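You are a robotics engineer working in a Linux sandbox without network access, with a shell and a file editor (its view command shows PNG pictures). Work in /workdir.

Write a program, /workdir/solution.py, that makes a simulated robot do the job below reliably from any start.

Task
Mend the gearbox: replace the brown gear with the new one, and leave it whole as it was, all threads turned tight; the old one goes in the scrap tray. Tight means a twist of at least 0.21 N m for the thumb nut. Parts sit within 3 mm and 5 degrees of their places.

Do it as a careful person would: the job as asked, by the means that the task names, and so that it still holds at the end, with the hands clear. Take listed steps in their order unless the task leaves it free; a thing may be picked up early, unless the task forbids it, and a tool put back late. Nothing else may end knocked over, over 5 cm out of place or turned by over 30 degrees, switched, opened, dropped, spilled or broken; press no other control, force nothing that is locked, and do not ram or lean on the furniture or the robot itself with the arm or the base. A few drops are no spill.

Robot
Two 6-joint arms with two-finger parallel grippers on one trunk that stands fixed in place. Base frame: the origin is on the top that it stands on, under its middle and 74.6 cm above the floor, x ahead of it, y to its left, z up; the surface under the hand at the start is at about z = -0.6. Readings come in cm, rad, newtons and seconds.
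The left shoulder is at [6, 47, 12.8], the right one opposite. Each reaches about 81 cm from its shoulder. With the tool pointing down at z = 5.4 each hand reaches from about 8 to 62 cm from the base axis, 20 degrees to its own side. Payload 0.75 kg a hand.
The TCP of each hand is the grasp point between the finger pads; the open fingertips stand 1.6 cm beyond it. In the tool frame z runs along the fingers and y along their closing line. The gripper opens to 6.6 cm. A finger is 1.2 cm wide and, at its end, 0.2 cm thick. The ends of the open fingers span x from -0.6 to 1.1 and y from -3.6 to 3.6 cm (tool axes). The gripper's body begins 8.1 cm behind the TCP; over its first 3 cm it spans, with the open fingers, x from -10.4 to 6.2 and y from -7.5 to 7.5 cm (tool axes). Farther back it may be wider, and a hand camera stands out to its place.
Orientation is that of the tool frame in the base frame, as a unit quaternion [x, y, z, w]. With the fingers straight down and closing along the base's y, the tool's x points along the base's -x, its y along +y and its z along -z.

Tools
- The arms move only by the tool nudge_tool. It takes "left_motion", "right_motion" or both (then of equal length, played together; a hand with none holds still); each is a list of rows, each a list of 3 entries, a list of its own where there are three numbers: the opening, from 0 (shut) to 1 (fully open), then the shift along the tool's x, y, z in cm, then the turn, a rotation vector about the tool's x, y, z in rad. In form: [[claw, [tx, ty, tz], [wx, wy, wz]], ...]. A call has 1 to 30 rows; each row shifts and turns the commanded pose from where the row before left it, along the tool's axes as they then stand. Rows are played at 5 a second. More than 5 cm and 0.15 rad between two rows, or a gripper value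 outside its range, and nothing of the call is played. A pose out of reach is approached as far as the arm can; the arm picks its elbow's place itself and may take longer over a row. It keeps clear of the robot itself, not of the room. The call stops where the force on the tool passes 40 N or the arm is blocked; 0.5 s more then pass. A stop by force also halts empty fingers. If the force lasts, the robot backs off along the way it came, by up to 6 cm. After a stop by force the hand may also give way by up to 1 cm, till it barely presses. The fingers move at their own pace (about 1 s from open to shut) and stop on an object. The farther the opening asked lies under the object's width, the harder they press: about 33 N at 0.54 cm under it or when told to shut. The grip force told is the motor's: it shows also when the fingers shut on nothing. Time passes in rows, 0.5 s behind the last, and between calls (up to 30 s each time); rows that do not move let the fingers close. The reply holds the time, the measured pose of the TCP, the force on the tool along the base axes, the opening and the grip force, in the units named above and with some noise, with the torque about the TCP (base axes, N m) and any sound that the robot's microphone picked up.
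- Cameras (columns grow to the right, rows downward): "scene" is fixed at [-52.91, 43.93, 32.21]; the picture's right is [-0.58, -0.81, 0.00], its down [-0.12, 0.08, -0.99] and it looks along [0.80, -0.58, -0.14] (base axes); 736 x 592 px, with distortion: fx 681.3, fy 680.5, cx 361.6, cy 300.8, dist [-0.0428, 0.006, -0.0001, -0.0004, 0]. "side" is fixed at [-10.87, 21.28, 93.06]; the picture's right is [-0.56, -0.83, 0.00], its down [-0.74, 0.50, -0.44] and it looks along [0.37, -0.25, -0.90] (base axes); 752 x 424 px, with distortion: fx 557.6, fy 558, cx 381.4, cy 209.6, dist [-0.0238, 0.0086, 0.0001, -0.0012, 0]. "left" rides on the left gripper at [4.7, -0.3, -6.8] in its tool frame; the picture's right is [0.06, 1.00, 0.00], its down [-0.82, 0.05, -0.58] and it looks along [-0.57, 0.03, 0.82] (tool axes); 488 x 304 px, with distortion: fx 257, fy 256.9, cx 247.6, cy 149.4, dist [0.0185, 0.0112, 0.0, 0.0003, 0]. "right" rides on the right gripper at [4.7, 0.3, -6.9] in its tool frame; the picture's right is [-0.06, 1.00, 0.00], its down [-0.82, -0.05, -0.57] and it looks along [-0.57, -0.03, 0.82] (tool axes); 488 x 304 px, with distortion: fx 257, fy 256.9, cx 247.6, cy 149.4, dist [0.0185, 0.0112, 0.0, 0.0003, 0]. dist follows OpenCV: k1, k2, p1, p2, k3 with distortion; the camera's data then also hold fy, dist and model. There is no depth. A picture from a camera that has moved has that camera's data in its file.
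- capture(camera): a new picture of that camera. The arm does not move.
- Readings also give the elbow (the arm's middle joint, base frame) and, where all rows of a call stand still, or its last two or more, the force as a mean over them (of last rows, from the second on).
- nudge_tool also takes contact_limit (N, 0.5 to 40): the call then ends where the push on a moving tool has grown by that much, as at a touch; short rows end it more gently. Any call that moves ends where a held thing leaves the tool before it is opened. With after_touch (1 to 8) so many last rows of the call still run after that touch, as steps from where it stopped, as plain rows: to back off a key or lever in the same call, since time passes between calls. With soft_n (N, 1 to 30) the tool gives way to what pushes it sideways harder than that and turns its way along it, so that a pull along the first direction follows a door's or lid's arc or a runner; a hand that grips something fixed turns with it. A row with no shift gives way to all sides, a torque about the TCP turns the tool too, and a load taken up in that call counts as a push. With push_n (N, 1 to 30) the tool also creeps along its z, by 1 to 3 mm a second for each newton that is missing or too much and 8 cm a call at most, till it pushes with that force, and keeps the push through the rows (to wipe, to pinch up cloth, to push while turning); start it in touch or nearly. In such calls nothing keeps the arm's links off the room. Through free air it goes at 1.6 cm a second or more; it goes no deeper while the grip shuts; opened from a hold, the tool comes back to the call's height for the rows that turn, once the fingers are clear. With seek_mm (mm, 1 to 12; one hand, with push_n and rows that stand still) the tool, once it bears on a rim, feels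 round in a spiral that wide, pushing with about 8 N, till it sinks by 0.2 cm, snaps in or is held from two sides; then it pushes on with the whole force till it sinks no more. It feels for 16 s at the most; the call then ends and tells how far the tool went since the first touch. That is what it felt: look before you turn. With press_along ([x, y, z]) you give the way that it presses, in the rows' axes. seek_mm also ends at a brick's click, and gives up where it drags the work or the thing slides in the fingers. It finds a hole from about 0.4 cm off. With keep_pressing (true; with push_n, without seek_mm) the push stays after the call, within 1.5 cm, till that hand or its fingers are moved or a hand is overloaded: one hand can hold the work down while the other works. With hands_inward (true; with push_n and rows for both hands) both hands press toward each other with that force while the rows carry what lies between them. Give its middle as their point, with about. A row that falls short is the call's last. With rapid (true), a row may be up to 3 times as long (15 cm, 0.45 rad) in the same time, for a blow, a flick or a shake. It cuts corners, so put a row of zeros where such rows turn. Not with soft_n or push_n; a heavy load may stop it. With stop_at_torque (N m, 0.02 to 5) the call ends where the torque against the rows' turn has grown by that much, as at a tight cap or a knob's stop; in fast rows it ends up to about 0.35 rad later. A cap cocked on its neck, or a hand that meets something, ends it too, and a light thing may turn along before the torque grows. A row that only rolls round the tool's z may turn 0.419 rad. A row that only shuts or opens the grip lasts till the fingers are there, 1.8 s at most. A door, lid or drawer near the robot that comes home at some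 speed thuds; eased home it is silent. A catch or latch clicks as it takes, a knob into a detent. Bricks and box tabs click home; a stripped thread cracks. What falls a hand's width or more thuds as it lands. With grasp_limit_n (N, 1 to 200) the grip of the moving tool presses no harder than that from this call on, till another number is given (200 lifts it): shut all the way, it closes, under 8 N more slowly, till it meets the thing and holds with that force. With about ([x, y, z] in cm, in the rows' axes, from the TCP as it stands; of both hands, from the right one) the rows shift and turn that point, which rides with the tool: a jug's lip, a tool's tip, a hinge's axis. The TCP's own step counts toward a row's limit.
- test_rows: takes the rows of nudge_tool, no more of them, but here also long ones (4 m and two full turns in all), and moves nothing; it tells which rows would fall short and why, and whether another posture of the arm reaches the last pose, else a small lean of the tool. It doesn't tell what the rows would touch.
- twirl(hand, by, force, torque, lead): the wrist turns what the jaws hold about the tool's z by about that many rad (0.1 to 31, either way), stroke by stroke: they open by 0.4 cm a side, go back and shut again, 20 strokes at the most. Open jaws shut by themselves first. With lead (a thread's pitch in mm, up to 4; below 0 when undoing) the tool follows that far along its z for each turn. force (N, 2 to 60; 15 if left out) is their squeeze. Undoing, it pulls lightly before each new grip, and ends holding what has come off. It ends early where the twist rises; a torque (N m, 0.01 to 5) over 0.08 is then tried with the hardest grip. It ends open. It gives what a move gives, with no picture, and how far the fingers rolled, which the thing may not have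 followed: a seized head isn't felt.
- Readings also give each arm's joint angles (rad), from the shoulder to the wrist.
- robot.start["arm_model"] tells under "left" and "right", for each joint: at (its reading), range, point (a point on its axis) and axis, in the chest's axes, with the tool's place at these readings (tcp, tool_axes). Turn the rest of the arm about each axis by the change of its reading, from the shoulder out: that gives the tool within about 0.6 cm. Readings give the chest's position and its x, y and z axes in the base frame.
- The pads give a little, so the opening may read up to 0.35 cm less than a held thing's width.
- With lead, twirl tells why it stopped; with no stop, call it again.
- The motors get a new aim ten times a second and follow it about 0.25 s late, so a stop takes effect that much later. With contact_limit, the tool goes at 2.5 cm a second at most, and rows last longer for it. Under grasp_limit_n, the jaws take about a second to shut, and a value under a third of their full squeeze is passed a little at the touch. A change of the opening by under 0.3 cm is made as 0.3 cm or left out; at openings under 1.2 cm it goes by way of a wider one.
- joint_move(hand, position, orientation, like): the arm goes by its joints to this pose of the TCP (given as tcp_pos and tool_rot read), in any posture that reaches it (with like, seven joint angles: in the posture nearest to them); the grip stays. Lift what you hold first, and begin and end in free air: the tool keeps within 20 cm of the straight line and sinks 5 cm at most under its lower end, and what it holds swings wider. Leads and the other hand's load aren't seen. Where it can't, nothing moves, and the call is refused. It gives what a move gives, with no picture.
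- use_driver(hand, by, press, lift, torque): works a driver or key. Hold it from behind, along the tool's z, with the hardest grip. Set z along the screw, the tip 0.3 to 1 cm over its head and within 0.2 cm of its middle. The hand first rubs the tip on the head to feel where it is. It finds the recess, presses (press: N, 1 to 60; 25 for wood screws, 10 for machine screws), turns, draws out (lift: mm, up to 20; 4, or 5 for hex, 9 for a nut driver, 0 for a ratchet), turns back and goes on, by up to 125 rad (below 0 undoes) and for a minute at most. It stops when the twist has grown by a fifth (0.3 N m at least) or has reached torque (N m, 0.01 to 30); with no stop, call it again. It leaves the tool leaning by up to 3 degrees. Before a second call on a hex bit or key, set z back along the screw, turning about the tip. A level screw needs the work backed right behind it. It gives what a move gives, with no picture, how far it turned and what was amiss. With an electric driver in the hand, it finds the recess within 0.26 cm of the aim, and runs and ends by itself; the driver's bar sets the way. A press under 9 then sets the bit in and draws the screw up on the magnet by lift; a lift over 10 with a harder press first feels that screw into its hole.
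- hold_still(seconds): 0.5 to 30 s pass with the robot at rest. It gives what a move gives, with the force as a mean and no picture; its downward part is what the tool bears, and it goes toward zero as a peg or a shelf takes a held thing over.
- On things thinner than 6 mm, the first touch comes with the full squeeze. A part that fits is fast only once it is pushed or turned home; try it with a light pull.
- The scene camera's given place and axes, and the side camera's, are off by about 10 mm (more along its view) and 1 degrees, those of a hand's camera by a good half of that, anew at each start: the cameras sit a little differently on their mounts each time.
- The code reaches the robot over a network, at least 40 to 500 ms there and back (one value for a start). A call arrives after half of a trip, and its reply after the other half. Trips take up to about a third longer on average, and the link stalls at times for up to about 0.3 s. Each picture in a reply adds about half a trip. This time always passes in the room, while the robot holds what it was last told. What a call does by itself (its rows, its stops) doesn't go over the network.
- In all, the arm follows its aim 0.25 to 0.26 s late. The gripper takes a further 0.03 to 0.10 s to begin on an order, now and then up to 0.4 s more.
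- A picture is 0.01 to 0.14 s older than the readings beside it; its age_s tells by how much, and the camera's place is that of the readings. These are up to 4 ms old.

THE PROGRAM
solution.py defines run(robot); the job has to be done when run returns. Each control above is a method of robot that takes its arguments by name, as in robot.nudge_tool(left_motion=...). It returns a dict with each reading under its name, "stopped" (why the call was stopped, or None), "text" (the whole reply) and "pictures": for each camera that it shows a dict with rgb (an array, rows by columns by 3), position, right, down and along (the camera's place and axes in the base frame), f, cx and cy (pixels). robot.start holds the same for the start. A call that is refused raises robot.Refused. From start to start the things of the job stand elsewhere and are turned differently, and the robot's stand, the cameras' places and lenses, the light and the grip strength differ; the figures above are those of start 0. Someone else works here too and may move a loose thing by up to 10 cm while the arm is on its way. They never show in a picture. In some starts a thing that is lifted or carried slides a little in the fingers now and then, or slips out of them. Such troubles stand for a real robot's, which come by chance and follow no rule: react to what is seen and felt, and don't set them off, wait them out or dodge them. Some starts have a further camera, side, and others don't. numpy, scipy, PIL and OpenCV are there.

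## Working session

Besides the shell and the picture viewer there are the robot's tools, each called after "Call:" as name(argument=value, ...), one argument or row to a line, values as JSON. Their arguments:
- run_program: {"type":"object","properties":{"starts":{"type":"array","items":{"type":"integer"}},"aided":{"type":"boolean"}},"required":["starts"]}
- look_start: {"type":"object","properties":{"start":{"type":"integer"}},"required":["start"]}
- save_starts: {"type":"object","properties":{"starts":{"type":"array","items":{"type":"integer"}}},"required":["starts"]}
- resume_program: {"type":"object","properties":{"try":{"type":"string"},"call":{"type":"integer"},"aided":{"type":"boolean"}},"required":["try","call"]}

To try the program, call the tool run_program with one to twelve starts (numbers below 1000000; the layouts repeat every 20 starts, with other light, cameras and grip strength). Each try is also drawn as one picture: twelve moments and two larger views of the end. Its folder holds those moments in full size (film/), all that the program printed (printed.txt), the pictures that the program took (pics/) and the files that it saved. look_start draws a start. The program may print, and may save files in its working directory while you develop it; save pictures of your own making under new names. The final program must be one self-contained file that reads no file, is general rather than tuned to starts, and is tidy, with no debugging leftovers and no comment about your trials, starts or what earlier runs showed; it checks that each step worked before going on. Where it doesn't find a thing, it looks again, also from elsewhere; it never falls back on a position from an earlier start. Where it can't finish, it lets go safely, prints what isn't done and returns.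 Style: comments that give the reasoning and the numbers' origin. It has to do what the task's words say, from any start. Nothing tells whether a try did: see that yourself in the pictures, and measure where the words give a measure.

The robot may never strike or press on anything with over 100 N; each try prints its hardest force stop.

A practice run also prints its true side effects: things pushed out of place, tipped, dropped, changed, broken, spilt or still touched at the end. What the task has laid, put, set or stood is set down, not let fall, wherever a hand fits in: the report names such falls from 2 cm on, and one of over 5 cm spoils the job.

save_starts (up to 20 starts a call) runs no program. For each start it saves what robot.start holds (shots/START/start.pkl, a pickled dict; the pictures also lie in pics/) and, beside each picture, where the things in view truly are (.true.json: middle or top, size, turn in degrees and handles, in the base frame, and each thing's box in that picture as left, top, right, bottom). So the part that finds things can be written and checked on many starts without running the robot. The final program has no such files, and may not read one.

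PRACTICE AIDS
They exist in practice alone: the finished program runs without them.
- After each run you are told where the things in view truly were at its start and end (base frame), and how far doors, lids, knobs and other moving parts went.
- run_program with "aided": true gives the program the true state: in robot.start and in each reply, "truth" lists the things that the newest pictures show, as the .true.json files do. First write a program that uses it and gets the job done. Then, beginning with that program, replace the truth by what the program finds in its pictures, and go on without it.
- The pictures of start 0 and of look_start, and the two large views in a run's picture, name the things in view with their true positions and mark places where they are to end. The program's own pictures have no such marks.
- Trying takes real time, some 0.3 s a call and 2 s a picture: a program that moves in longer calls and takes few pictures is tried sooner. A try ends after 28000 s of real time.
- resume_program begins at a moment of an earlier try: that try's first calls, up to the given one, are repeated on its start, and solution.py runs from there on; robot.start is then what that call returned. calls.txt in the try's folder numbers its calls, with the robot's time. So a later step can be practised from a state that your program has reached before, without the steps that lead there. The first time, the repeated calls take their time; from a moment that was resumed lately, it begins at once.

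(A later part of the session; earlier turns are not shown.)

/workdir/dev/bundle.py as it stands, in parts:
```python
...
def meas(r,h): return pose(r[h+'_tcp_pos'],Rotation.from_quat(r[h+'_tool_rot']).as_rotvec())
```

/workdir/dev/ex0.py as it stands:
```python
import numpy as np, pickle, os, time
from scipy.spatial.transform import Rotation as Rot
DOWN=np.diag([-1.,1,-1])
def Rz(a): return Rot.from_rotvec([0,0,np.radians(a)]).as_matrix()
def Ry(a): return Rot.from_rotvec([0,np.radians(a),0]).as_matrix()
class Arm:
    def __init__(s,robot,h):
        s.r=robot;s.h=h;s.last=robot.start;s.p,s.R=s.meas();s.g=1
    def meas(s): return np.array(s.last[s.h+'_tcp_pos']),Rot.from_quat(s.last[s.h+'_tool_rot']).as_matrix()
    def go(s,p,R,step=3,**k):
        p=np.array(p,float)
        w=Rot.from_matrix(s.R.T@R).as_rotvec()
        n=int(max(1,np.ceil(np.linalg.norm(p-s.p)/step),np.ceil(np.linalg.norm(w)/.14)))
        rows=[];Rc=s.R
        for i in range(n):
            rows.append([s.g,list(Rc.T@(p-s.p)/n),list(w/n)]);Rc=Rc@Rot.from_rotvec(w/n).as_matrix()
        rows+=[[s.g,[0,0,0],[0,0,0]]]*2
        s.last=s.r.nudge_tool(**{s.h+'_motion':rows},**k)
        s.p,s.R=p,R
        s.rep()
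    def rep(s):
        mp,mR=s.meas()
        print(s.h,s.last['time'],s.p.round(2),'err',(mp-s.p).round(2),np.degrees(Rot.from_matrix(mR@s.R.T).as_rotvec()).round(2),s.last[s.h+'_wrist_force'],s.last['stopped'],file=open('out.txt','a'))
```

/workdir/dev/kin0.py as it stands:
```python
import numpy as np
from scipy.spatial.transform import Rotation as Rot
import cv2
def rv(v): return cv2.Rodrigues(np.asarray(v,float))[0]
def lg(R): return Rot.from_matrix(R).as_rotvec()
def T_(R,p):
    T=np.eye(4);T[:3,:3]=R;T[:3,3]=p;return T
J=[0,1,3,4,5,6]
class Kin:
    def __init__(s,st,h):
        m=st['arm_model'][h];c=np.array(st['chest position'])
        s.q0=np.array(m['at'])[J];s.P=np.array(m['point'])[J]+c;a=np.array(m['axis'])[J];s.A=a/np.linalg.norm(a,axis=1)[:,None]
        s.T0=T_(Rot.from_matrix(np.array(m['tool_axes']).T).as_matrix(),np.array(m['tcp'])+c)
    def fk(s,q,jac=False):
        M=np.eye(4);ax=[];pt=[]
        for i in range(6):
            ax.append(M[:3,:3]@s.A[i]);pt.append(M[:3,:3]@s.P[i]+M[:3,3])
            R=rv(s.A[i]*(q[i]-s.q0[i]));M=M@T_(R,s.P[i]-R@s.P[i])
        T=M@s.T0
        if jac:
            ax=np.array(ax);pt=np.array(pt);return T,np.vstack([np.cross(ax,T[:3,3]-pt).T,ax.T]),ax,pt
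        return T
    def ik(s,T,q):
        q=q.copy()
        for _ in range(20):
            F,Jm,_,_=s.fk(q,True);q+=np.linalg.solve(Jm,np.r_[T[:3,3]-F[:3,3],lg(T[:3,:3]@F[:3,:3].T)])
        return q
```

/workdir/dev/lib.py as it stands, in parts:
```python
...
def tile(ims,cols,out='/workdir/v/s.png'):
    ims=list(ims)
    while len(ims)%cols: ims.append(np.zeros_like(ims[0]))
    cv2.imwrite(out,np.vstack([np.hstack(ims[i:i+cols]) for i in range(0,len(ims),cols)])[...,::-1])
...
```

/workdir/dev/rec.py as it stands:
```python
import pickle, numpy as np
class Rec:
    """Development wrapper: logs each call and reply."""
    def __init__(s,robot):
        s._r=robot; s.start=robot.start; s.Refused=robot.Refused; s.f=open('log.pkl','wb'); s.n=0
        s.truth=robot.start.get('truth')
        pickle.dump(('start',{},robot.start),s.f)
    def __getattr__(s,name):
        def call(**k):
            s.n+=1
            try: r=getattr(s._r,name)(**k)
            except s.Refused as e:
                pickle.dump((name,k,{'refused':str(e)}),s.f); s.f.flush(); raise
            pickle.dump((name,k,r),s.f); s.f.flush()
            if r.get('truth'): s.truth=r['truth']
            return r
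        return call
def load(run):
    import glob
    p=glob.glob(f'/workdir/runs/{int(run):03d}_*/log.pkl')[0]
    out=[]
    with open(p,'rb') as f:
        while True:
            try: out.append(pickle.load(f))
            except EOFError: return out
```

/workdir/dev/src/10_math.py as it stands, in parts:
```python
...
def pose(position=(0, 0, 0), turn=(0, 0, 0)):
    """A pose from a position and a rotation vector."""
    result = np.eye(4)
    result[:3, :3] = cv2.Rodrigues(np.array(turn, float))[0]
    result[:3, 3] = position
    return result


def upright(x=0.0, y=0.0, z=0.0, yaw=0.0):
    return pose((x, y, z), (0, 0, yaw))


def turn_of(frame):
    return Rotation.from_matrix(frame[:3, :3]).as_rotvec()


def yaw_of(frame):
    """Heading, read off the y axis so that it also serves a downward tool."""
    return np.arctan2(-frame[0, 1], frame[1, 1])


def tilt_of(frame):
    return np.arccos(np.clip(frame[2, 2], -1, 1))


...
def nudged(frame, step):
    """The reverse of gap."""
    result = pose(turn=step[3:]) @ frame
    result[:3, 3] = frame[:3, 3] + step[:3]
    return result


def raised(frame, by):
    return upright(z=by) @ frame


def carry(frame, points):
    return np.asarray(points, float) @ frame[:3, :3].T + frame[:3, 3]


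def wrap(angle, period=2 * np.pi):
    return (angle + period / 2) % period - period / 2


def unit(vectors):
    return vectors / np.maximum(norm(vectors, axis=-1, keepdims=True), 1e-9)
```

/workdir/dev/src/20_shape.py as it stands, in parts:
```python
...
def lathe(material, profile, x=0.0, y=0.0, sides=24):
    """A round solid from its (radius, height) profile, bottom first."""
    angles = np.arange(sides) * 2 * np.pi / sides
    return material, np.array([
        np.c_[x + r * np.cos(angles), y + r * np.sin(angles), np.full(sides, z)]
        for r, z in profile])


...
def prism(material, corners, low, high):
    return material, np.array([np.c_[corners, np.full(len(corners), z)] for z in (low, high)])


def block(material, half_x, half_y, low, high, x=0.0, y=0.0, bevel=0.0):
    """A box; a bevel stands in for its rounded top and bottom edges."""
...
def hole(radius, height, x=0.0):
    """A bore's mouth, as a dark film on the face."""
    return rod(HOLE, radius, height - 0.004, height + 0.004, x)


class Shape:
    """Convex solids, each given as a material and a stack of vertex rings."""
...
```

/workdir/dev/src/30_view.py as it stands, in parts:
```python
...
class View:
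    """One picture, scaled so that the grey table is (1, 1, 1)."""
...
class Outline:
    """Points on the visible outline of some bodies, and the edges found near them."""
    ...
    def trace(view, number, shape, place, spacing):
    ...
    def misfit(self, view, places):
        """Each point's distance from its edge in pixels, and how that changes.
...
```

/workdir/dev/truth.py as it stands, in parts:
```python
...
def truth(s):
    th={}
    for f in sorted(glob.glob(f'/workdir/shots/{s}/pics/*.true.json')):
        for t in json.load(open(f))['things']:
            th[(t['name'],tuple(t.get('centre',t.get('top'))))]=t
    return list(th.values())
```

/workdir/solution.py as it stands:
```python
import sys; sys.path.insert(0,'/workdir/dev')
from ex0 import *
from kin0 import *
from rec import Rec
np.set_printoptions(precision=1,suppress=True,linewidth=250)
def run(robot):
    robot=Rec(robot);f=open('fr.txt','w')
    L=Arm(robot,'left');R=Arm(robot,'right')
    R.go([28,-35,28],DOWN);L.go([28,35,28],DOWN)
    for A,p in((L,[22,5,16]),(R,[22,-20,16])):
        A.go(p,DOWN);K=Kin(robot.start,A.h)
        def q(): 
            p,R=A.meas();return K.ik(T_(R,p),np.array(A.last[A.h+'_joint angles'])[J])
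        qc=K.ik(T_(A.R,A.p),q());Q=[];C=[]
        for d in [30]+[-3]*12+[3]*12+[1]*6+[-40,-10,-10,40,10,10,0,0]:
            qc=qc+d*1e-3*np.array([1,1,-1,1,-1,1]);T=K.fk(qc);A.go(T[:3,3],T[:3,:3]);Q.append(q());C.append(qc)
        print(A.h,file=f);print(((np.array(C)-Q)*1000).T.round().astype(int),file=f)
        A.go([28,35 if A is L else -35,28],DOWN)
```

```bash
cd /workdir/dev/src; cat > 25_parts.py <<'E'
# ----------------------------------------------------------------------------
# The parts, as measured in close pictures. The work frame is the gearbox's:
# on the table under the bar's middle, x from the wheel's end to the other.
# A part's own frame is in the middle of its foot.
# ----------------------------------------------------------------------------

STUD_X, PINION_X, GEAR_X, LARGE_X = 10.8, -5.5, -1.45, 4.6
GEAR_Z, BAR_Z, NUT_Z, WHEEL_Z = 1.4, 3.95, 4.95, 5.2  # the seats
PIN_TOP, STUD_TOP, SQUARE_TOP = 4.6, 5.9, 6.7
PINION_TEETH, GEAR_TEETH, LARGE_TEETH = 12, 20, 28


def gear_solids(material, teeth, hub=1.1):
    radius = teeth * 0.25 / 2  # module 2.5 mm
    tooth = [(radius - 0.35, -0.25, 0), (radius + 0.218, -0.073, 0),
             (radius + 0.218, 0.073, 0), (radius - 0.35, 0.25, 0)]
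    return [rod(material, radius - 0.285, 0, 1.2, sides=teeth), rod(material, hub, 1, 2.4, sides=24)] + [
        prism(material, carry(upright(yaw=2 * np.pi * k / teeth), tooth)[:, :2], 0, 1.2)
        for k in range(teeth)]


def finger(side, spare=0.0):
    """A finger in the tool's frame when shut, widened by spare."""
    sections = ((-0.123, 0.86, -0.01, 0.144, 1.465), (-2.539, 2.236, 0.633, 2.849, -5))
    return Shape([(UNSURE if spare else FINGER, np.array([
        [(x, side * y, z + spare) for x, y in (
            (back - spare, inner - spare), (front + spare, inner - spare),
            (front + spare, outer + spare), (back - spare, outer + spare))]
        for back, front, inner, outer, z in sections]))])


FINGERS = [finger(-1), finger(1)]
FINGER_MASKS = [finger(-1, 0.1), finger(1, 0.1)]
PLATE = Shape(
    [block(BLUE, 12.98, 4.79, 0, 1.0, bevel=0.1), block(BLUE, 15.18, 1.17, 0, 0.35)]
    + [rod(UNSURE, 0.6, 0.3, 0.65, x) for x in (-14.1, 14.1)]
    + [rod(STEEL, 0.8, 1, BAR_Z, x) for x in (-STUD_X, STUD_X)]
    + [rod(STEEL, 0.4, BAR_Z, STUD_TOP, x) for x in (-STUD_X, STUD_X)]
    + [rod(STEEL, 0.4, 1, PIN_TOP, x) for x in (GEAR_X, LARGE_X)]
    + [rod(STEEL, 0.7, 1, GEAR_Z, GEAR_X)])
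BAR = Shape([block(STEEL, 12.2, 1.295, 0, 1.0, bevel=0.04), hole(0.8, 1.0, PINION_X)]
            + [hole(0.464, 1.0, x) for x in (-STUD_X, GEAR_X, LARGE_X, STUD_X)])
NUT = Shape([rod(BLACK, 1.495, 0.47, 1.7, sides=12), rod(BLACK, 0.9, 0, 0.6), hole(0.42, 1.7)])
WHEEL = Shape([lathe(RED, [(2.34, 1.645), (2.595, 1.9), (2.595, 2.5), (2.34, 2.757)], sides=40),
               block(RED, 1.25, 1.25, 0, 2.0),
               lathe(BLACK, [(0.695, 2.7), (0.695, 5.0), (0.495, 5.21)], 1.7)])
OLD_GEAR = Shape(gear_solids(BROWN, GEAR_TEETH) + [hole(0.44, 2.4)])
NEW_GEAR = Shape(gear_solids(YELLOW, GEAR_TEETH) + [hole(0.44, 2.4)])
LARGE_GEAR = Shape(gear_solids(WHITE, LARGE_TEETH))
PINION = Shape(gear_solids(YELLOW, PINION_TEETH, 1.0)
               + [rod(STEEL, 0.7, 2.4, 3.8), block(STEEL, 0.5, 0.5, 3.8, 5.3)])
TRAY = Shape([block(UNSURE, 6.5, 0.15, 0, 2.5, y=y) for y in (-4.85, 4.85)]
             + [block(UNSURE, 0.15, 5.0, 0, 2.5, x=x) for x in (-6.35, 6.35)])


class Part:
    """A thing and where it is believed to be: in the work frame, or in a hand."""

    def __init__(self, name, shape, period, seat=None):
        self.name, self.shape, self.seat = name, shape, seat
        self.period = period  # the turn after which it looks the same
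        self.local, self.holder = seat, None

    @property
    def place(self):
        return self.holder.tool @ self.local if self.holder else self.local

    @place.setter
    def place(self, frame):
        self.local = inv(self.holder.tool) @ frame if self.holder else frame

    def pass_to(self, holder):
        frame = self.place
        self.holder = holder
        self.place = frame
E
cat > 35_fit.py <<'E'
def fit(view, bodies, chosen, doubt, reaches):
    """Move the chosen bodies as one until their outline lies on the picture's edges.

    doubt is the covariance of that move (in the camera's frame). Gives the move,
    the information that the edges hold about it, the number of outline points
    that met an edge, and their share of all that should have.
    """
    prior, move = inv(doubt), np.eye(4)
    information, hits = np.zeros((6, 6)), np.zeros(0)

    def places():
        return [move @ place if k in chosen else place for k, (_, place) in enumerate(bodies)]

    for reach in reaches:
        outline = Outline(view, [(body[0], place) for body, place in zip(bodies, places())], chosen, reach)
        for round_ in range(5):
            error, change = outline.misfit(view, places())
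            # Single points are good to 0.3 px, but neighbours share their errors.
            weights = outline.weights / (1 + (error / max(reach / (1 + round_), 0.8)) ** 2) ** 2
            weights /= max(reach / 4, 0.7) ** 2
            information = (change.T * weights) @ change
            so_far = np.r_[move[:3, 3], turn_of(move)]
            step = np.linalg.solve(information + prior, (change.T * weights) @ error - prior @ so_far)
            move = pose(step[:3], step[3:]) @ move
        hits = outline.weights * (abs(outline.misfit(view, places())[0]) < 0.9)
    view.__dict__.setdefault("drawn", []).append(outline)  #DBG
    return move, information, hits.sum(), hits.sum() / max(len(hits), 1)


def reaches_for(pixels):
    """Search widths from this many pixels down to the blur's."""
    return [reach for reach in (32, 20, 12, 7) if reach < 1.6 * pixels] + [4, 2.5]
E
cat > 40_arm.py <<'E'
# ----------------------------------------------------------------------------
# The arms
# ----------------------------------------------------------------------------

class Trouble(Exception):
    """A step did not work."""


class Chain:
    """An arm's kinematics, from robot.start["arm_model"]."""

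    JOINTS = [0, 1, 3, 4, 5, 6]  # the third reading is a dummy

    def __init__(self, start, side):
        model = start["arm_model"][side]
        chest = pose(start["chest position"], turn_of(np.array(start["chest axes"]).T))
        self.zero = np.array(model["at"])[self.JOINTS]
        self.limits = np.array(model["range"])[self.JOINTS]
        self.points = carry(chest, model["point"])[self.JOINTS]
        self.axes = unit(np.array(model["axis"])[self.JOINTS]) @ chest[:3, :3].T
        self.home = chest @ pose(model["tcp"], turn_of(np.array(model["tool_axes"]).T))

    def forward(self, joints):
        """The tool's pose and its Jacobian."""
        link, axes, points = np.eye(4), [], []
        for axis, point, angle in zip(self.axes, self.points, joints - self.zero):
            axes.append(link[:3, :3] @ axis)
            points.append(carry(link, point))
            hinge = pose(turn=axis * angle)
            hinge[:3, 3] = point - hinge[:3, :3] @ point
            link = link @ hinge
        tool = link @ self.home
        return tool, np.c_[np.cross(axes, tool[:3, 3] - points), axes].T

    def inverse(self, goal, joints):
        for _ in range(40):
            tool, jacobian = self.forward(joints)
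            step = np.linalg.lstsq(jacobian, gap(goal, tool), rcond=1e-5)[0]
            joints = joints + step * min(1, 0.4 / (abs(step).max() + 1e-12))
            if abs(step).max() < 1e-5:
                break
        return joints


class Arm:
    """One arm, commanded by where its fingers truly are in the work frame."""

    # How far each joint trails its command through friction (measured by
    # reversing it in small steps).
    SLACK = np.array([5.0, 7.5, 6.0, 3.0, 1.5, 4.5]) * 1e-3
    OPEN = 6.6

    def __init__(self, cell, side, first_state):
        self.cell, self.side = cell, side
        self.outward = 1 if side == "left" else -1
        self.chain = Chain(cell.robot.start, side)
        # This arm's share of the cell's error state.
        self.offsets, self.sag, self.mount, self.play = (
            slice(first_state + a, first_state + b) for a, b in ((0, 6), (6, 8), (8, 14), (14, 20)))
        self.mounts = []  # the camera's given pose on the tool, once per picture
        self.lag = np.zeros(6)  # commanded less measured joint angles
        self.opening = self.OPEN
        self.read(cell.robot.start)

    def read(self, reply):
        side = self.side
        self.reading = pose(reply[side + "_tcp_pos"], Rotation.from_quat(reply[side + "_tool_rot"]).as_rotvec())
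        # The pose is told more finely than the joint angles are.
        self.joints = self.chain.inverse(self.reading, np.array(reply[side + "_joint angles"])[Chain.JOINTS])
        self.width, self.squeeze = reply[side + "_grip_width"], reply[side + "_grasp_force"]
        self.force, self.torque = np.array(reply[side + "_wrist_force"]), np.array(reply[side + "_torque"])

    def bend(self, joints, state):
        """True less measured joint angles: zero errors, and sag that grows with the lever."""
        levers = self.chain.forward(joints)[1][2, 1:3] / 40
        return state[self.offsets] + np.r_[0, state[self.sag] * levers, 0, 0, 0]

    def true_tool(self, joints, state):
        tool = self.chain.forward(joints + self.bend(joints, state))[0]
        return nudged(inv(upright(*state[:4])) @ tool, state[self.play])

    def true_mount(self, state):
        given = np.median(self.mounts, 0)
        return pose(given[:3], given[3:]) @ pose(state[self.mount][:3], state[self.mount][3:])

    @property
    def tool(self):
        return self.true_tool(self.joints, self.cell.state)

    def joints_for(self, goal, near):
        state = self.cell.state
        joints = self.chain.inverse(self.cell.work @ nudged(goal, -state[self.play]), near)
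        return joints - self.bend(joints, state)

    def play_rows(self, commands, rest=1, **options):
        """Send commanded joint angles as rows; gives why it stopped, if it did."""
        before = self.chain.forward(self.joints + self.lag)[0]
        rows = []
        for joints in list(commands) + [commands[-1]] * rest:
            after = self.chain.forward(joints)[0]
            step = inv(before) @ after
            rows.append([float(np.clip(self.opening / self.OPEN, 0, 1)),
                         step[:3, 3].round(4).tolist(), turn_of(step).round(5).tolist()])
            before = after
        for first in range(0, len(rows), 30):
            reply = self.cell.call("nudge_tool", **{self.side + "_motion": rows[first:first + 30]}, **options)
            if reply["stopped"]:
                self.lag = np.zeros(6)
                return reply["stopped"]
        self.lag = commands[-1] - self.joints
        return None

    def move(self, goals, pace=3.0, free=True, rest=1, **options):
        """Go along straight lines through the goals, pace cm a row at most.

        Each joint's command leads by its slack in the way that it moves. In free
        air no joint can trail by more, which keeps the reckoned lag honest.
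        """
        corners = [self.tool] + list(np.reshape(goals, (-1, 4, 4)))
        steps = [gap(b, a) for a, b in zip(corners, corners[1:])]
        costs = np.array([max(norm(s[:3]) / pace, norm(s[3:]) / 0.115, 1e-6) for s in steps])
        total = np.cumsum(costs)
        speeds = np.ones(int(np.ceil(total[-1])))
        if len(speeds) > 1:
            speeds = np.r_[0.5, speeds[1:], 0.55, 0.2]  # ease in and out
        joints, lag, commands = self.joints, self.lag, []
        for mark in np.cumsum(speeds) / speeds.sum() * total[-1]:
            leg = min(np.searchsorted(total, mark), len(steps) - 1)
            share = 1 - (total[leg] - mark) / costs[leg]
            target = self.joints_for(nudged(corners[leg], steps[leg] * share), joints)
            change = target - joints
            lag = lag + np.clip(abs(change) / 1e-3, 0, 1) ** 2 * (np.sign(change) * self.SLACK - lag)
            lag = np.clip(lag, -self.SLACK, self.SLACK)
            joints = target
            commands.append(joints + lag)
        if (abs(self.lag) > 3 * self.SLACK).any():
            commands.insert(0, self.joints)  # first let go of a push
        stopped = self.play_rows(commands, rest, **options)
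        if free:
            self.lag = np.clip(self.lag, -self.SLACK, self.SLACK)
        return stopped

    def settle(self, goal, within=0.04, height=0.12, tries=7):
        """Creep up to a pose in free air; gives whether it got there."""
        for attempt in range(tries + 1):
            error = gap(goal, self.tool)
            done = norm(error[:2]) < within and abs(error[2]) < height and norm(error[3:]) < 0.8 * DEG
            if done or attempt == tries:
                dbg("settle", attempt, error[:3], error[3:] / DEG)  #DBG
                return done
            self.move(goal, pace=1.0)

    def grip(self, opening, **options):
        self.opening = opening
        self.play_rows([self.joints + self.lag], **options)
E
cat > 50_cell.py <<'E'
# ----------------------------------------------------------------------------
# What is known about the work place
# ----------------------------------------------------------------------------

class Cell:
    """The arms, the parts, and a Kalman filter over the robot's own errors.

    The state holds the gearbox's place (x, y, z, yaw) and, for each arm, its
    joints' zero errors, its sag, its camera's seat and a rest ("play") that is
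    valid only near the present posture. Every picture of the gearbox refines it.
    """

    # The task's figures: degrees at the wrist, millimetres at the fingertips,
    # 5 mm and half a degree for a camera's seat.
    ARM_DOUBT = np.r_[[0.008] * 3, 0.02, 0.02, 0.08, 0.006, 0.006, [0.45] * 3, [0.01] * 3]
    PLAY = np.r_[[0.04] * 3, [0.0025] * 3]  # what the error model leaves over
    BLUR = np.diag(np.r_[[0.015] * 3, [0.001] * 3] ** 2)  # no picture is better than this

    def __init__(self, robot):
        self.robot = robot
        self.state = np.zeros(44)
        self.doubt = np.diag(np.r_[1.5, 1.5, 0.7, 0.06, np.tile(np.r_[self.ARM_DOUBT, self.PLAY], 2)] ** 2)
        self.arms = [Arm(self, "left", 4), Arm(self, "right", 24)]
        self.wheel = Part("hand wheel", WHEEL, 2 * np.pi, upright(PINION_X, 0, WHEEL_Z))
        self.nuts = [Part("thumb nut", NUT, np.pi / 6, upright(x, 0, NUT_Z)) for x in (-STUD_X, STUD_X)]
        self.bar = Part("bridge bar", BAR, 2 * np.pi, upright(0, 0, BAR_Z))
        self.old = Part("brown gear", OLD_GEAR, 2 * np.pi / GEAR_TEETH, upright(GEAR_X, 0, GEAR_Z))
        self.new = Part("new gear", NEW_GEAR, 2 * np.pi / GEAR_TEETH, upright(GEAR_X, 0, GEAR_Z))
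        self.new.local = None
        self.pinion = Part("pinion", PINION, 2 * np.pi / PINION_TEETH, upright(PINION_X, 0, GEAR_Z))
        self.large = Part("large gear", LARGE_GEAR, 2 * np.pi / LARGE_TEETH, upright(LARGE_X, 0, GEAR_Z))
        self.tray = Part("scrap tray", TRAY, np.pi)
        self.parts = [self.wheel, *self.nuts, self.bar, self.old, self.new, self.pinion, self.large, self.tray]

    @property
    def work(self):
        """The work frame in the robot's base frame."""
        return upright(*self.state[:4])

    def call(self, name, **arguments):
        reply = getattr(self.robot, name)(**arguments)
        dbg_reply(name, reply)  #DBG
        for arm in self.arms:
            before = arm.joints
            arm.read(reply)
            kept = np.exp(-norm(arm.joints - before) / 0.5)
            self.state[arm.play] *= kept
            self.doubt[arm.play] *= kept
            self.doubt[:, arm.play] *= kept
            self.doubt[arm.play, arm.play] += (1 - kept ** 2) * np.diag(self.PLAY ** 2)
        return reply

    def snap(self, arm):
        """A picture from a hand, with its camera's pose in the work frame."""
        view = View(self.robot.capture(camera=arm.side)["pictures"][arm.side])
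        mount = inv(arm.reading) @ view.camera
        arm.mounts.append(np.r_[mount[:3, 3], turn_of(mount)])
        view.arm, view.joints, view.width = arm, arm.joints, arm.width
        view.camera = self.camera_of(view, self.state)
        dbg_view(view)  #DBG
        return view

    @staticmethod
    def camera_of(view, state):
        return view.arm.true_tool(view.joints, state) @ view.arm.true_mount(state)

    def bodies(self, view, fingers=FINGER_MASKS):
        """All that the view should show: two fingers, the plate, then the parts."""
        to_camera, to_tool = inv(view.camera), inv(view.arm.true_mount(self.state))
        parts = [part for part in self.parts if part.local is not None]
        bodies = [(shape, to_tool @ upright(y=side * view.width / 2)) for shape, side in zip(fingers, (-1, 1))]
        bodies += [(PLATE, to_camera)] + [(part.shape, to_camera @ part.place) for part in parts]
        return bodies, {part: 3 + k for k, part in enumerate(parts)}

    def learn(self, view, bodies, chosen, camera_for, distance):
        """One filter step from bodies whose pose camera_for(state) is relative to."""
        camera = camera_for(self.state)
        change = np.zeros((6, len(self.state)))
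        for k in [*range(4), *range(view.arm.offsets.start, view.arm.play.stop)]:
            moved = inv(camera_for(self.state + 1e-4 * np.eye(len(self.state))[k])) @ camera
            change[:, k] = np.r_[moved[:3, 3], turn_of(moved)] / 1e-4
        doubt = change @ self.doubt @ change.T + self.BLUR
        sway = np.array([[1 / distance, 0, 0, 0, 1, 0], [0, 1 / distance, 0, -1, 0, 0], [0, 0, 0.5 / distance, 0, 0, 0.5]])
        pixels = 3 * view.focal[0] * np.sqrt(np.trace(sway @ doubt @ sway.T))
        move, information, hits, share = fit(view, bodies, chosen, doubt, reaches_for(max(pixels, 5)))
        step = np.r_[move[:3, 3], turn_of(move)]
        dbg("learn", chosen, "px %.0f hits %.0f share %.2f" % (pixels, hits, share), step[:3], step[3:] / DEG)  #DBG
        if hits < 25 or share < 0.5:
            return False
        gain = self.doubt @ change.T @ inv(doubt)
        self.state += gain @ step
        self.doubt -= gain @ (doubt - inv(inv(doubt) + information)) @ gain.T
        view.camera = self.camera_of(view, self.state)
        return True

    def learn_mount(self, view):
        """The fingers ride with the camera, so their outline tells how it is seated."""
        return self.learn(view, self.bodies(view, FINGERS)[0], [0, 1], view.arm.true_mount, 9.0)

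    def learn_arm(self, view, also=()):
        """The plate is screwed down, so its outline tells where the camera is."""
        bodies, numbers = self.bodies(view)
        return self.learn(view, bodies, [2] + [numbers[part] for part in also],
                          lambda state: self.camera_of(view, state), 1.1 * view.camera[2, 3])

    def look(self, arm, also=()):
        view = self.snap(arm)
        self.learn_arm(view, also)
        return view

    def locate(self, view, part, shift=0.3, rise=0.1, tilt=0.01, any_yaw=False, guesses=None, need=0.6):
        """Refine a part's pose within the given doubts; gives whether it is there."""
        guesses = [part.place] if guesses is None else guesses
        yaw = min(part.period / 6, 0.2)
        if any_yaw:
            count = 3 if part.period < 1 else 12
            guesses = [guess @ upright(yaw=wrap(k * part.period / count, part.period))
                       for guess in guesses for k in range(count)]
        kept, best = part.local, (0, 0, None)
        for guess in guesses:
            part.place = guess
            bodies, numbers = self.bodies(view)
            # The doubts hold about the part's middle, along the work frame's axes.
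            middle = carry(bodies[numbers[part]][1], (0, 0, min(part.shape.high[2] / 2 + 0.4, 2.2)))
            axes = view.camera[:3, :3].T
            spread = np.block([[axes, np.cross(middle, axes.T).T], [np.zeros((3, 3)), axes]])
            spread = spread * (shift, shift, rise, tilt, tilt, yaw)
            pixels = 2.5 * view.focal[0] * max(shift, rise) / middle[2]
            move, _, hits, share = fit(view, bodies, [numbers[part]], spread @ spread.T, reaches_for(pixels))
            if hits >= 12 and hits * share ** 2 > best[0]:
                best = (hits * share ** 2, share, view.camera @ move @ inv(view.camera) @ guess)
                view.best = view.drawn[-1]  #DBG
            view.drawn.pop()  #DBG
        part.local = kept
        dbg_located(self, view, part, best)  #DBG
        if best[1] >= need:
            part.place = best[2]
        return best[1] >= need
E
cd ..; cat > dbg.py <<'E'
# development-only logging, appended to the program by build.py
import sys as _sys; _sys.path.insert(0,'/workdir/dev')
from rec import Rec
import pickle as _pickle, atexit as _atexit
np.set_printoptions(precision=2,suppress=True,linewidth=220)
_D=dict(robot=None,f=None,view=None,cell=None)
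def dbg(*a):
    if _D['f'] is None: _D['f']=open('out.txt','w')
    print(f"[{_D['robot'].n if _D['robot'] else 0}]",*[round(float(x),3) if isinstance(x,(float,np.floating)) else x for x in a],file=_D['f'],flush=True)
_KNOWN=('_tcp_pos','_tool_rot','_wrist_force','_torque','_grip_width','_grasp_force','_joint angles','_elbow','z of')
def dbg_reply(name,r):
    e={k:v for k,v in r.items() if not k.endswith(_KNOWN) and k not in('text','time','chest position','chest axes','truth','pictures') and v is not None}
    if e: dbg('REPLY',name,r.get('time'),e)
def _flush():
    v=_D['view']
    if v is None: return
    s=1.6;im=cv2.resize(np.clip(v.rgb*100,0,255).astype(np.uint8),None,fx=s,fy=s,interpolation=cv2.INTER_CUBIC)
    for o in getattr(v,'drawn',[]):
        for p,w,d in zip(o.pixels,o.weights,o.offsets):
            x,y=np.round((p+.5)*s-.5).astype(int);im[y:y+2,x:x+2]=(0,255,0) if w>0 and abs(d)<1 else (255,0,255)
    cv2.imwrite('v%04d.jpg'%v.n,im[...,::-1],[cv2.IMWRITE_JPEG_QUALITY,92]);_D['view']=None
def dbg_view(v):
    _flush();v.n=_D['robot'].n;_D['view']=v
def true_of(part,near=None):
    rb=_D['robot'];G=_D.get('G')
    if not rb.truth or G is None: return None
    c=[t for t in rb.truth if t['name'].endswith(part.name)]
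    if not c: return None
    P=[carry(inv(G),t['centre']) for t in c];near=part.place[:3,3] if near is None else near
    i=int(np.argmin([norm(p[:2]-near[:2]) for p in P]));t=c[i]
    return np.r_[P[i][:2],t['foot_top_z'][0]-G[2,3],wrap(t['yaw']*DEG-yaw_of(G))/DEG,t['tilt']]
def show(T): return np.r_[T[:3,3],yaw_of(T)/DEG,min(tilt_of(T),np.pi-tilt_of(T))/DEG]
def dbg_located(cell,view,part,best):
    if best[2] is None: return dbg('locate',part.name,'NOTHING')
    view.drawn.append(view.best)
    extra=('inhand',show(DOWN@inv(part.holder.tool)@best[2])) if part.holder else ()
    dbg('locate',part.name,'hits %.0f share %.2f'%(best[0]/best[1]**2,best[1]),show(best[2]),'true',true_of(part,best[2][:3,3]),*extra)
def dbg_start(robot):
    robot=Rec(robot);_D['robot']=robot
    import os,json,glob
    from truth import truth
    s=int(os.getcwd().split('start')[-1].split('_')[0]);_D['start']=s
    T=robot.start.get('truth') if robot.start.get('time')==0 else None
    if not T or len([t for t in T if t['name']=='thumb nut'])<2: T=truth(s%20)
    _D['T0']=T
    n=sorted([np.array(t['centre']) for t in T if t['name']=='thumb nut'],key=lambda c:-c[1]);u=n[1]-n[0];yaw=np.arctan2(u[1],u[0])
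    X={'brass pinion':(-5.5,4.05),'large gear':(4.6,2.6),'brown gear':(-1.45,2.6),'bridge bar':(0,4.45)}
    c=np.mean([(n[0]+n[1])/2-(0,0,5.8)]*2+[np.array(t['centre'])-carry(upright(yaw=yaw),(X[t['name']][0],0,X[t['name']][1])) for t in T if t['name'] in X],0)
    _D['G']=upright(*c,yaw)
    return robot
def dbg_state(arm,part=None,tag=''):
    dbg('STATE',tag,arm.side,'tool',show(arm.tool),'w',arm.width,arm.squeeze,'F',arm.force,'T',arm.torque,'lag',(arm.lag*1e3).round(),*(('part',show(part.place),'true',true_of(part)) if part else ()))
def checkpoint(obj,cell,name):
    rb=cell.robot;cell.robot=None
    import copyreg,io
    class P(_pickle.Pickler):
        def persistent_id(s,o):
            if isinstance(o,type) and globals().get(o.__name__) is o and o.__module__ not in('builtins',): return o.__name__
            if isinstance(o,Shape):
                for k,v in globals().items():
                    if v is o: return k
    with open(f'cp_{name}.pkl','wb') as f: P(f).dump((obj,cell,rb.n))
    cell.robot=rb;dbg('CHECKPOINT',name)
def restore(robot,run,name):
    import glob
    class U(_pickle.Unpickler):
        def persistent_load(s,k): return globals()[k]
    obj,cell,n=U(open(glob.glob(f"/workdir/runs/{run:03d}_start{_D['start']}/cp_{name}.pkl")[0],'rb')).load()
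    cell.robot=robot;robot.n=n
    return obj
E
cat > build.py <<'E'
import sys,glob,re
"""build.py final | build.py dev [experiment.py]"""
src='\n\n'.join(open(f).read() for f in sorted(glob.glob('/workdir/dev/src/[0-9]*.py')))
if sys.argv[1]=='final':
    src=''.join(l for l in src.splitlines(True) if '#DBG' not in l)
else:
    src+='\n\n'+open('/workdir/dev/dbg.py').read()
    if len(sys.argv)>2: src+='\n\n'+open(sys.argv[2]).read()
    src+='''
_run=run
def run(robot):
    try: _run(dbg_start(robot))
    finally: _flush()
'''
open('/workdir/solution.py','w').write(src);compile(src,'solution.py','exec')
E
cat > e1.py <<'E'
def hand(x,y,z,yaw,tilt=0): return upright(x,y,z,yaw*DEG)@pose(turn=(0,tilt*DEG,0))@DOWN
def run(robot):
    c=Cell(robot);G=_D['G'];c.state[:4]=np.r_[G[:3,3],yaw_of(G)]+[.8,-.7,.3,.03]
    L,R=c.arms
    R.move(inv(c.work)@hand(28,-40,28,0))
    for A,yaws in((L,(60,0)),(R,(120,180))):
        for g in (hand(0,0,19,90,22),hand(0,-3,15,yaws[0]),hand(-6 if A is L else 6,0,14,yaws[1]),hand(0,0,14,180-yaws[0])):
            A.move(g);v=c.snap(A);c.learn_mount(v);c.learn_arm(v,[c.wheel,c.bar,*c.nuts])
        s=c.state;dbg(A.side,s[:4]-np.r_[G[:3,3],yaw_of(G)],s[A.offsets]/DEG,s[A.sag]/DEG,s[A.mount][:3],s[A.mount][3:]/DEG,s[A.play])
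        for p in (c.large,c.old,c.pinion): c.locate(v,p,.03,.02,.003,any_yaw=True)
        rng=np.random.default_rng(0)
        for k in range(4):
            g=hand(*rng.uniform(-5,5,2),14,90+rng.uniform(-40,40));A.move([raised(g,3),g]);dbg(gap(g,A.tool)[:3]);A.settle(g)
        if A is R:
            for yaw in (0,45,90,135,180,-45,-90):
              for z in (3,6,14):
                cur=A.chain.forward(A.joints+A.lag)[0];rows=[]
                for T in [hand(20,0,z,yaw/2),hand(20,0,z,yaw)]+[hand(x,0,z,yaw) for x in np.arange(17,3.9,-.5)]:
                    d=inv(cur)@T;cur=T;rows.append([.5,d[:3,3].tolist(),turn_of(d).tolist()])
                dbg('TEST',yaw,z,robot.test_rows(right_motion=rows)['text'][:330])
        A.move(inv(c.work)@hand(28,40*A.outward,28,0))
    checkpoint(c,c,'cal')
E
python3 build.py dev e1.py
```

```text
(no output)
```

Call:
run_program(
  starts=[16],
  aided=true,
)

```text
start 16: the program ran to its end; ended at 147 s after 103 calls; force stops 0; side effects: none; picture: runs/006_start16/film.png
truly, at the start (base frame, cm): brass pinion middle [23.4, 7.4, 3.3], turned -80.0 degrees; large gear middle [25.2, -2.6, 1.8], turned -80.0 degrees; new gear middle [38.6, -8.2, 0.4], turned -161.0 degrees; bridge bar middle [24.4, 2.0, 3.7], turned -80.0 degrees; hand wheel middle [23.4, 7.4, 7.0], turned -80.0 degrees; thumb nut middle [22.5, 12.6, 5.0], turned -80.0 degrees; thumb nut middle [26.3, -8.7, 5.0], turned -80.0 degrees; brown gear middle [24.1, 3.4, 1.8], turned -80.0 degrees; scrap top [36.9, -21.4, -0.4], turned -81.0 degrees; scrap tray middle [36.9, -21.4, 0.5], turned -81.0 degrees; leaflet middle [58.1, 8.5, 12.5], turned -73.0 degrees
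truly, at the end (base frame, cm): brass pinion middle [23.4, 7.4, 3.3], turned -80.0 degrees; large gear middle [25.2, -2.6, 1.8], turned -80.0 degrees; new gear middle [38.6, -8.2, 0.4], turned -161.0 degrees; bridge bar middle [24.4, 2.0, 3.7], turned -80.0 degrees; hand wheel middle [23.4, 7.4, 7.0], turned -80.0 degrees; thumb nut middle [22.5, 12.6, 5.0], turned -80.0 degrees; thumb nut middle [26.3, -8.7, 5.0], turned -80.0 degrees; brown gear middle [24.1, 3.4, 1.8], turned -80.0 degrees; scrap top [36.9, -21.4, -0.4], turned -81.0 degrees; scrap tray middle [36.9, -21.4, 0.5], turned -81.0 degrees
```

```bash
cd /workdir; cut -c1-260 runs/006*/out.txt; tail -1 runs/006*/calls.txt
```

```text
[3] learn [0, 1] px 59 hits 253 share 0.69 [ 0.53 -0.17 -0.56] [-0.01 -0.14 -0.05]
[3] learn [2, 3, 6, 4, 5] px 79 hits 403 share 0.88 [ 1.59  0.41 -0.84] [ 6.62 -2.9   1.  ]
[5] learn [0, 1] px 3 hits 415 share 0.93 [ 0.02  0.04 -0.01] [ 0.32 -0.3   0.02]
[5] learn [2, 3, 6, 4, 5] px 6 hits 400 share 0.93 [ 0.05 -0.1  -0.19] [-0.51 -0.66 -0.76]
[7] learn [0, 1] px 3 hits 463 share 0.95 [ 0.   -0.    0.02] [ 0.03 -0.04  0.07]
[7] learn [2, 3, 6, 4, 5] px 5 hits 402 share 0.93 [-0.07 -0.11  0.06] [-0.48 -0.02 -0.09]
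[9] learn [0, 1] px 3 hits 429 share 0.91 [ 0.01 -0.02  0.  ] [0.05 0.01 0.05]
[9] learn [2, 3, 6, 4, 5] px 4 hits 313 share 0.86 [-0.    0.03 -0.04] [0.17 0.34 0.24]
[9] left [1.24 1.32 0.23 0.03] [ 0.33 -0.04  0.42 -6.52 -0.01  1.2 ] [ 0.18 -0.27] [-0.55  0.13  0.56] [-0.36  0.33 -0.03] [ 0.01  0.02 -0.03  0.   -0.    0.  ]
[9] locate large gear hits 65 share 0.93 [ 4.6  -0.    1.4  -6.48  0.  ] true [ 4.64  0.    1.38 -0.12  0.  ]
[9] locate brown gear hits 54 share 0.77 [-1.46 -0.    1.4  -0.26  0.04] true [-1.46 -0.03  1.38 -0.12  0.  ]
[9] locate pinion NOTHING
[10] [-0.01  0.08 -0.11]
[17] settle 7 [-0.03 -0.03  0.05] [-0.14  0.01 -0.03]
[18] [-0.13  0.03 -0.25]
[25] settle 7 [ 0.11 -0.07 -0.  ] [-0.27 -0.34 -0.51]
[26] [-0.27  0.01 -0.54]
[32] settle 6 [ 0.03 -0.    0.03] [ 0.18 -0.24 -0.01]
[33] [ 0.   -0.04  0.12]
[40] settle 7 [-0.13  0.05 -0.11] [0.2  0.32 0.13]
[43] learn [0, 1] px 59 hits 265 share 0.68 [ 0.21  0.13 -0.55] [-0.07 -0.29 -0.02]
[43] learn [2, 3, 6, 4, 5] px 51 hits 356 share 0.90 [-0.53 -1.42  0.01] [-0.11 -4.88  4.35]
[45] learn [0, 1] px 3 hits 423 share 0.96 [0.03 0.04 0.  ] [ 0.4  -0.19  0.15]
[45] learn [2, 3, 6, 4, 5] px 5 hits 434 share 0.95 [-0.03 -0.13  0.  ] [-0.2   0.05  0.2 ]
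[47] learn [0, 1] px 3 hits 439 share 0.96 [-0.   -0.    0.02] [ 0.06 -0.06  0.02]
[47] learn [2, 3, 6, 4, 5] px 5 hits 365 share 0.93 [-0.04 -0.02 -0.03] [-0.25 -0.05 -0.09]
[49] learn [0, 1] px 3 hits 438 share 0.97 [-0.   -0.    0.02] [ 0.06 -0.03  0.07]
[49] learn [2, 3, 6, 4, 5] px 4 hits 330 share 0.87 [-0.06 -0.01  0.06] [-0.01 -0.09 -0.07]
[49] right [ 0.08  0.53 -0.17  0.  ] [-0.08  0.42 -0.47  1.48 -1.08 -4.17] [-0.02  0.29] [-0.24 -0.16  0.54] [-0.27  0.53 -0.1 ] [-0.04  0.01  0.03  0.    0.   -0.  ]
[49] locate large gear hits 95 share 0.88 [ 4.62 -0.01  1.4  -6.36  0.02] true [ 4.64  0.    1.38 -0.12  0.  ]
[49] locate brown gear hits 29 share 0.75 [-1.44 -0.    1.4   0.03  0.04] true [-1.46 -0.03  1.38 -0.12  0.  ]
[49] locate pinion NOTHING
[50] [ 0.09 -0.04  0.3 ]
[57] settle 7 [-0.01  0.08 -0.06] [ 0.09  0.15 -0.05]
[58] [-1.28  0.77  0.54]
[65] settle 7 [-2.11  1.28  1.37] [0.44 0.42 0.07]
[66] [-0.    0.08 -0.47]
[73] settle 7 [-0.08 -0.18 -0.17] [-0.31  0.24  0.46]
[74] [0.08 0.04 0.5 ]
[81] settle 7 [ 0.11  0.01 -0.38] [-0.14 -0.5  -0.05]
[82] TEST 0 3 right hand would fall short: row 24, 25, 26, 27, 28, 29 (row 24: the arm would meet the robot's body; short by 0.8 cm and 0.0 rad; no clear posture reaches the last pose from here)
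[83] TEST 0 6 right hand would fall short: row 26, 27, 28, 29 (row 26: the arm would meet the robot's body; short by 0.8 cm and 0.0 rad; no clear posture reaches the last pose from here; it does with the tool turned by [-0.192, 0.192, 0.0] rad about the base a
[84] TEST 0 14 every row is in reach
[85] TEST 45 3 right hand would fall short: row 21, 22, 23, 24, 25, 26, 27, 28, 29 (row 21: the arm would meet the robot's body; short by 0.5 cm and 0.0 rad; no clear posture reaches the last pose from here)
[86] TEST 45 6 right hand would fall short: row 25, 26, 27, 28, 29 (row 25: the arm would meet the robot's body; short by 0.4 cm and 0.0 rad; no clear posture reaches the last pose from here)
[87] TEST 45 14 every row is in reach
[88] TEST 90 3 right hand would fall short: row 19, 20, 21, 22, 23, 24, 25, 26, 27, 28, 29 (row 19: the arm would meet the robot's body; short by 0.7 cm and 0.0 rad; no clear posture reaches the last pose from here)
[89] TEST 90 6 right hand would fall short: row 22, 23, 24, 25, 26, 27, 28, 29 (row 22: the arm would meet the robot's body; short by 0.7 cm and 0.0 rad; no clear posture reaches the last pose from here)
[90] TEST 90 14 right hand would fall short: row 28, 29 (row 28: the arm would meet the robot's body; short by 0.6 cm and 0.0 rad; no clear posture reaches the last pose from here; it does with the tool turned by [0.0, 0.524, 0.017] rad about the base axes)
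[91] TEST 135 3 right hand would fall short: row 21, 22, 23, 24, 25, 26, 27, 28, 29 (row 21: the arm would meet the robot's body; short by 0.6 cm and 0.0 rad; no clear posture reaches the last pose from here)
[92] TEST 135 6 right hand would fall short: row 24, 25, 26, 27, 28, 29 (row 24: the arm would meet the robot's body; short by 0.7 cm and 0.0 rad; no clear posture reaches the last pose from here)
[93] TEST 135 14 every row is in reach
[94] TEST 180 3 right hand would fall short: row 15, 16, 17, 18, 19, 20, 21, 22, 23, 24, 25, 26, 27, 28, 29 (row 15: the arm would meet the robot's body; short by 0.4 cm and 0.0 rad; no clear posture reaches the last pose from here)
[95] TEST 180 6 right hand would fall short: row 17, 18, 19, 20, 21, 22, 23, 24, 25, 26, 27, 28, 29 (row 17: the arm would meet the robot's body; short by 0.5 cm and 0.0 rad; no clear posture reaches the last pose from here; it does with the tool turned by [0.
[96] TEST 180 14 right hand would fall short: row 22, 23, 24, 25, 26, 27, 28, 29 (row 22: the arm would meet the robot's body; short by 0.4 cm and 0.0 rad; no clear posture reaches the last pose from here; it does with the tool turned by [0.0, 0.262, 0.0] rad 
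[97] TEST -45 3 right hand would fall short: row 20, 21, 22, 23, 24, 25, 26, 27, 28, 29 (row 20: the arm would meet the robot's body; short by 0.4 cm and 0.0 rad; no clear posture reaches the last pose from here)
[98] TEST -45 6 right hand would fall short: row 24, 25, 26, 27, 28, 29 (row 24: the arm would meet the robot's body; short by 0.6 cm and 0.0 rad; no clear posture reaches the last pose from here)
[99] TEST -45 14 every row is in reach
[100] TEST -90 3 right hand would fall short: row 19, 20, 21, 22, 23, 24, 25, 26, 27, 28, 29 (row 19: the arm would meet the robot's body; short by 0.6 cm and 0.0 rad; no clear posture reaches the last pose from here)
[101] TEST -90 6 right hand would fall short: row 20, 21, 22, 23, 24, 25, 26, 27, 28, 29 (row 20: joint 6 at its end (1 is at the shoulder); short by 0.8 cm and 0.017 rad; no clear posture reaches the last pose from here)
[102] TEST -90 14 right hand would fall short: row 19, 20, 21, 22, 23, 24, 25, 26, 27, 28, 29 (row 19: joint 6 at its end (1 is at the shoulder); short by 0.6 cm and 0.0 rad; no clear posture reaches the last pose from here; it does with the tool turned by [0.
[103] CHECKPOINT cal
103 146.9 s nudge_tool
```

```bash
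cd /workdir; cat > /tmp/a.py <<'E'
import sys; sys.path.insert(0,'dev')
from bundle import *
L=load(6)
for h,rg in (('left',range(18,41)),('right',list(range(58,62))+list(range(66,82)))):
  K=Chain(L[0][2],h)
  def q(r): return K.inverse(meas(r,h),np.array(r[h+'_joint angles'])[Chain.JOINTS])
  for i in rg:
    n,k,r=L[i];r0=L[i-1][2];C=meas(r0,h)
    for g,t,w in k[h+'_motion']: C=C@pose(t,w)
    q0=q(r0);print(i,len(k[h+'_motion']),((K.inverse(C,q0)-q0)*1e3).round().astype(int),((q(r)-q0)*1e3).round().astype(int),q(r) if i in(18,58,61,66) else '')
E
python3 /tmp/a.py
```

```text
18 15 [-145 -157  280    2  -99 1081] [-149 -175  265   13  -99 1064] [1.05 0.31 1.46 0.12 1.36 1.81]
19 2 [ 10   3   3 -10   3   6] [  3  -1  10 -13  -5  11] 
20 2 [  0   4 -12   6   7  -9] [-1  4 -1  5  6 -1] 
21 2 [ 1 -1 -5 -6  2 -3] [ 0  3 -7 -5  7 -2] 
22 2 [  1 -14  12   6  -6  -1] [ 0  2 -1  7 -3 -4] 
23 2 [ 1 -5  3 -6 -2  9] [  1  -4  11  -3 -12   1] 
24 2 [ -2  -1 -12  -1  10   3] [-1  0 -1  2 13 -1] 
25 2 [ 1 -1 -8 -3 -4  4] [ 1 -1 -8 -9  1 15] 
26 9 [  52  210 -295    7  108 -475] [  55  194 -324    3  114 -470] 
27 2 [-10   1  16   3  -5  -4] [ -1   1  24   2 -12  -1] 
28 2 [ -2   0 -12   1   7  -3] [-2  2 -3  4  9 -4] 
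29 2 [  2 -15  -6  -6  -3   9] [ 0 -1 -6 -7  2  1] 
30 2 [ 2  0  0  6 -4  0] [  0   0  -1   5 -15   1] 
31 2 [ 2 -1  9 -6 10 -4] [ 0  0  0 -5 13 -1] 
32 2 [ 1  0  1  6 -3  0] [-1  3 -3  6  3 -1] 
33 11 [   1  147 -253   -5  102 -760] [   1  150 -253   -4  103 -763] 
34 2 [ 0 -4  2  4 -2  9] [  0  -3  14   0 -11   5] 
35 2 [ -1   0 -12   2   9   3] [  0   2 -13   1  19   4] 
36 2 [  0  -2  12   1 -11  -4] [  0  -1   6   5 -17   1] 
37 2 [ -1  -1 -12  -6   6  -5] [-1 -1  1  2  5 -7] 
38 2 [ 1  0 -5 -5  2  9] [  1  -1  -7 -11   6   7] 
39 2 [ 0  6 12  6 -4 -9] [-1  2 -4  3  1 -2] 
40 2 [ 1 -6  6  3 -6  0] [ 0  0  0  8 -6 -2] 
58 15 [  -30   404  -695    -1   304 -1247] [  -30   423  -754     1   328 -1248] [ 1.21  0.96  0.36 -0.02  1.84  0.52]
59 5 [  1 -80 161   1 -80  18] [  0 -52 153   1 -77  15] 
60 6 [   2   81 -230   -3  120  -12] [   1   78 -266   -5  143   -4] 
61 5 [ 0 14  1  6 -8 -9] [ -1  21  34   4 -31 -13] [ 1.21  1.01  0.28 -0.02  1.88  0.52]
66 9 [ -49 -208  320   -3 -128  480] [ -42 -203  311   -3 -125  484] [ 1.17  0.65  0.91 -0.03  1.6   1.01]
67 2 [ -1  15 -12   1  -1 -13] [-2 -2  4  0 -2 -6] 
68 2 [ 4 11 -5  1  3 -8] [ 0  1 -3 -1  3 -8] 
69 2 [ 5 10 -2  4 -3  9] [ 0 11 -4  9 -2  3] 
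70 2 [  1 -12  12  -7   1  -9] [-1 -1  1 -5  4 -5] 
71 2 [ 1  0  0 -3 -3  9] [ 0  0  1 -1 -8  0] 
72 2 [  1   0 -11  -2   5   3] [ 1  0 -6 -1 13  0] 
73 2 [ 1  0 12 -1 -8  3] [-1  2 -4 -8  0  9] 
74 11 [-58 -90 187   7 -84 706] [-49 -99 194  11 -95 704] 
75 2 [  0 -15 -12  -6  11  -9] [ 1 -1  1 -7  5  1] 
76 2 [-1 -4 -9  6  7 -7] [  0   1  -9   1  11 -10] 
77 2 [-1 -6 -1  2 -5  9] [ 0 -1 -7  3  3  0] 
78 2 [-1 -5 12 -5 -7  4] [  0  -9   5  -1 -14   8] 
79 2 [ 0 15  2  0  7 -9] [-1  1  5  1  2 -3] 
80 2 [  9   4 -12  -1   4  -1] [-1  1 -1 -3  6  0] 
81 2 [ 2  3 -2  6 -3  0] [ 2 -2 -7  6 -1 -1] 
```

```bash
cd /workdir/dev; sed -i 's/ARM_DOUBT = np.r_\[\[0.008\] \* 3, 0.02, 0.02, 0.08,/ARM_DOUBT = np.r_[[0.008] * 3, 0.06, 0.02, 0.08,/' src/50_cell.py; sed -i 's/\[5.0, 7.5, 6.0, 3.0, 1.5, 4.5\]/[5.0, 7.5, 5.0, 2.0, 0.0, 3.5]/; s/if (abs(self.lag) > 3 \* self.SLACK).any():/if abs(self.lag).max() > 0.025:/' src/40_arm.py; cat > e1.py <<'E'
def hand(x,y,z,yaw,tilt=0): return upright(x,y,z,yaw*DEG)@pose(turn=(0,tilt*DEG,0))@DOWN
def run(robot):
    c=Cell(robot);G=_D['G'];c.state[:4]=np.r_[G[:3,3],yaw_of(G)]
    L,R=c.arms
    for A in (L,R): A.move([inv(c.work)@hand(27,A.reading[1,3],28,0),inv(c.work)@hand(28,40*A.outward,28,0)])
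    for A,s in((L,-1),(R,1)):
        for g in (hand(3*s,0,19,90,22),hand(3*s,0,15,90+30*s),hand(8*s,0,14,90+90*s),hand(3*s,0,14,90-30*s),hand(17*s,0,14,90+90*s),hand(22*s,0,20,90+90*s),hand(18*s,0,6,90+90*s,-15),hand(12*s,9,13,90+130*s),hand(14*s,-9,14,90+50*s),hand(11*s,0,10,90+60*s),hand(5*s,0,14,90-70*s),hand(4*s,0,14,90)):
            A.move(g,rest=2);v=c.snap(A);c.learn_mount(v);c.learn_arm(v,[c.wheel,c.bar,*c.nuts])
        st=c.state;dbg('CAL',A.side,st[:4]-np.r_[G[:3,3],yaw_of(G)],st[A.offsets]/DEG,st[A.sag]/DEG,st[A.mount][:3],st[A.mount][3:]/DEG,st[A.play])
        rng=np.random.default_rng(0)
        for k in range(6):
            g=hand(*(rng.uniform(-3,3,2)+(7*s,0)),14,90+rng.uniform(-40,40));A.move([raised(g,3),g]);E=[gap(g,A.tool)[:3]]
            for it in range(5):
                e=gap(g,A.tool)
                if k%2==0:
                    Jm=A.chain.forward(A.joints)[1];dq=np.linalg.solve(Jm[:3,:3],c.work[:3,:3]@e[:3])
                    cmd=A.joints+A.lag
                    for j in range(3):
                        if abs(dq[j])>(.0007,.001,.0015)[j]: cmd[j]=A.joints[j]+dq[j]+np.sign(dq[j])*A.SLACK[j]
                    A.play_rows([cmd]);A.lag=np.clip(A.lag,-A.SLACK,A.SLACK)
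                else:
                    dq=A.joints_for(g,A.joints)-A.joints
                    cmd=A.joints+(A.lag if it else A.SLACK*[1,1,1,1,-1,1])+dq*(.8 if it else 1);b=np.array([1,1,1,1,-1,1])*.025
                    A.play_rows([cmd-b,cmd-b,cmd-b*.6,cmd-b*.25,cmd])
                E.append(gap(g,A.tool)[:3])
            E=np.array(E)*10;dbg('POS','AB'[k%2],norm(E[:,:2],axis=1).round(1),E[:,2].round(1))
        A.move(inv(c.work)@hand(28,40*A.outward,28,0))
E
python3 build.py dev e1.py
```

```text
(no output)
```

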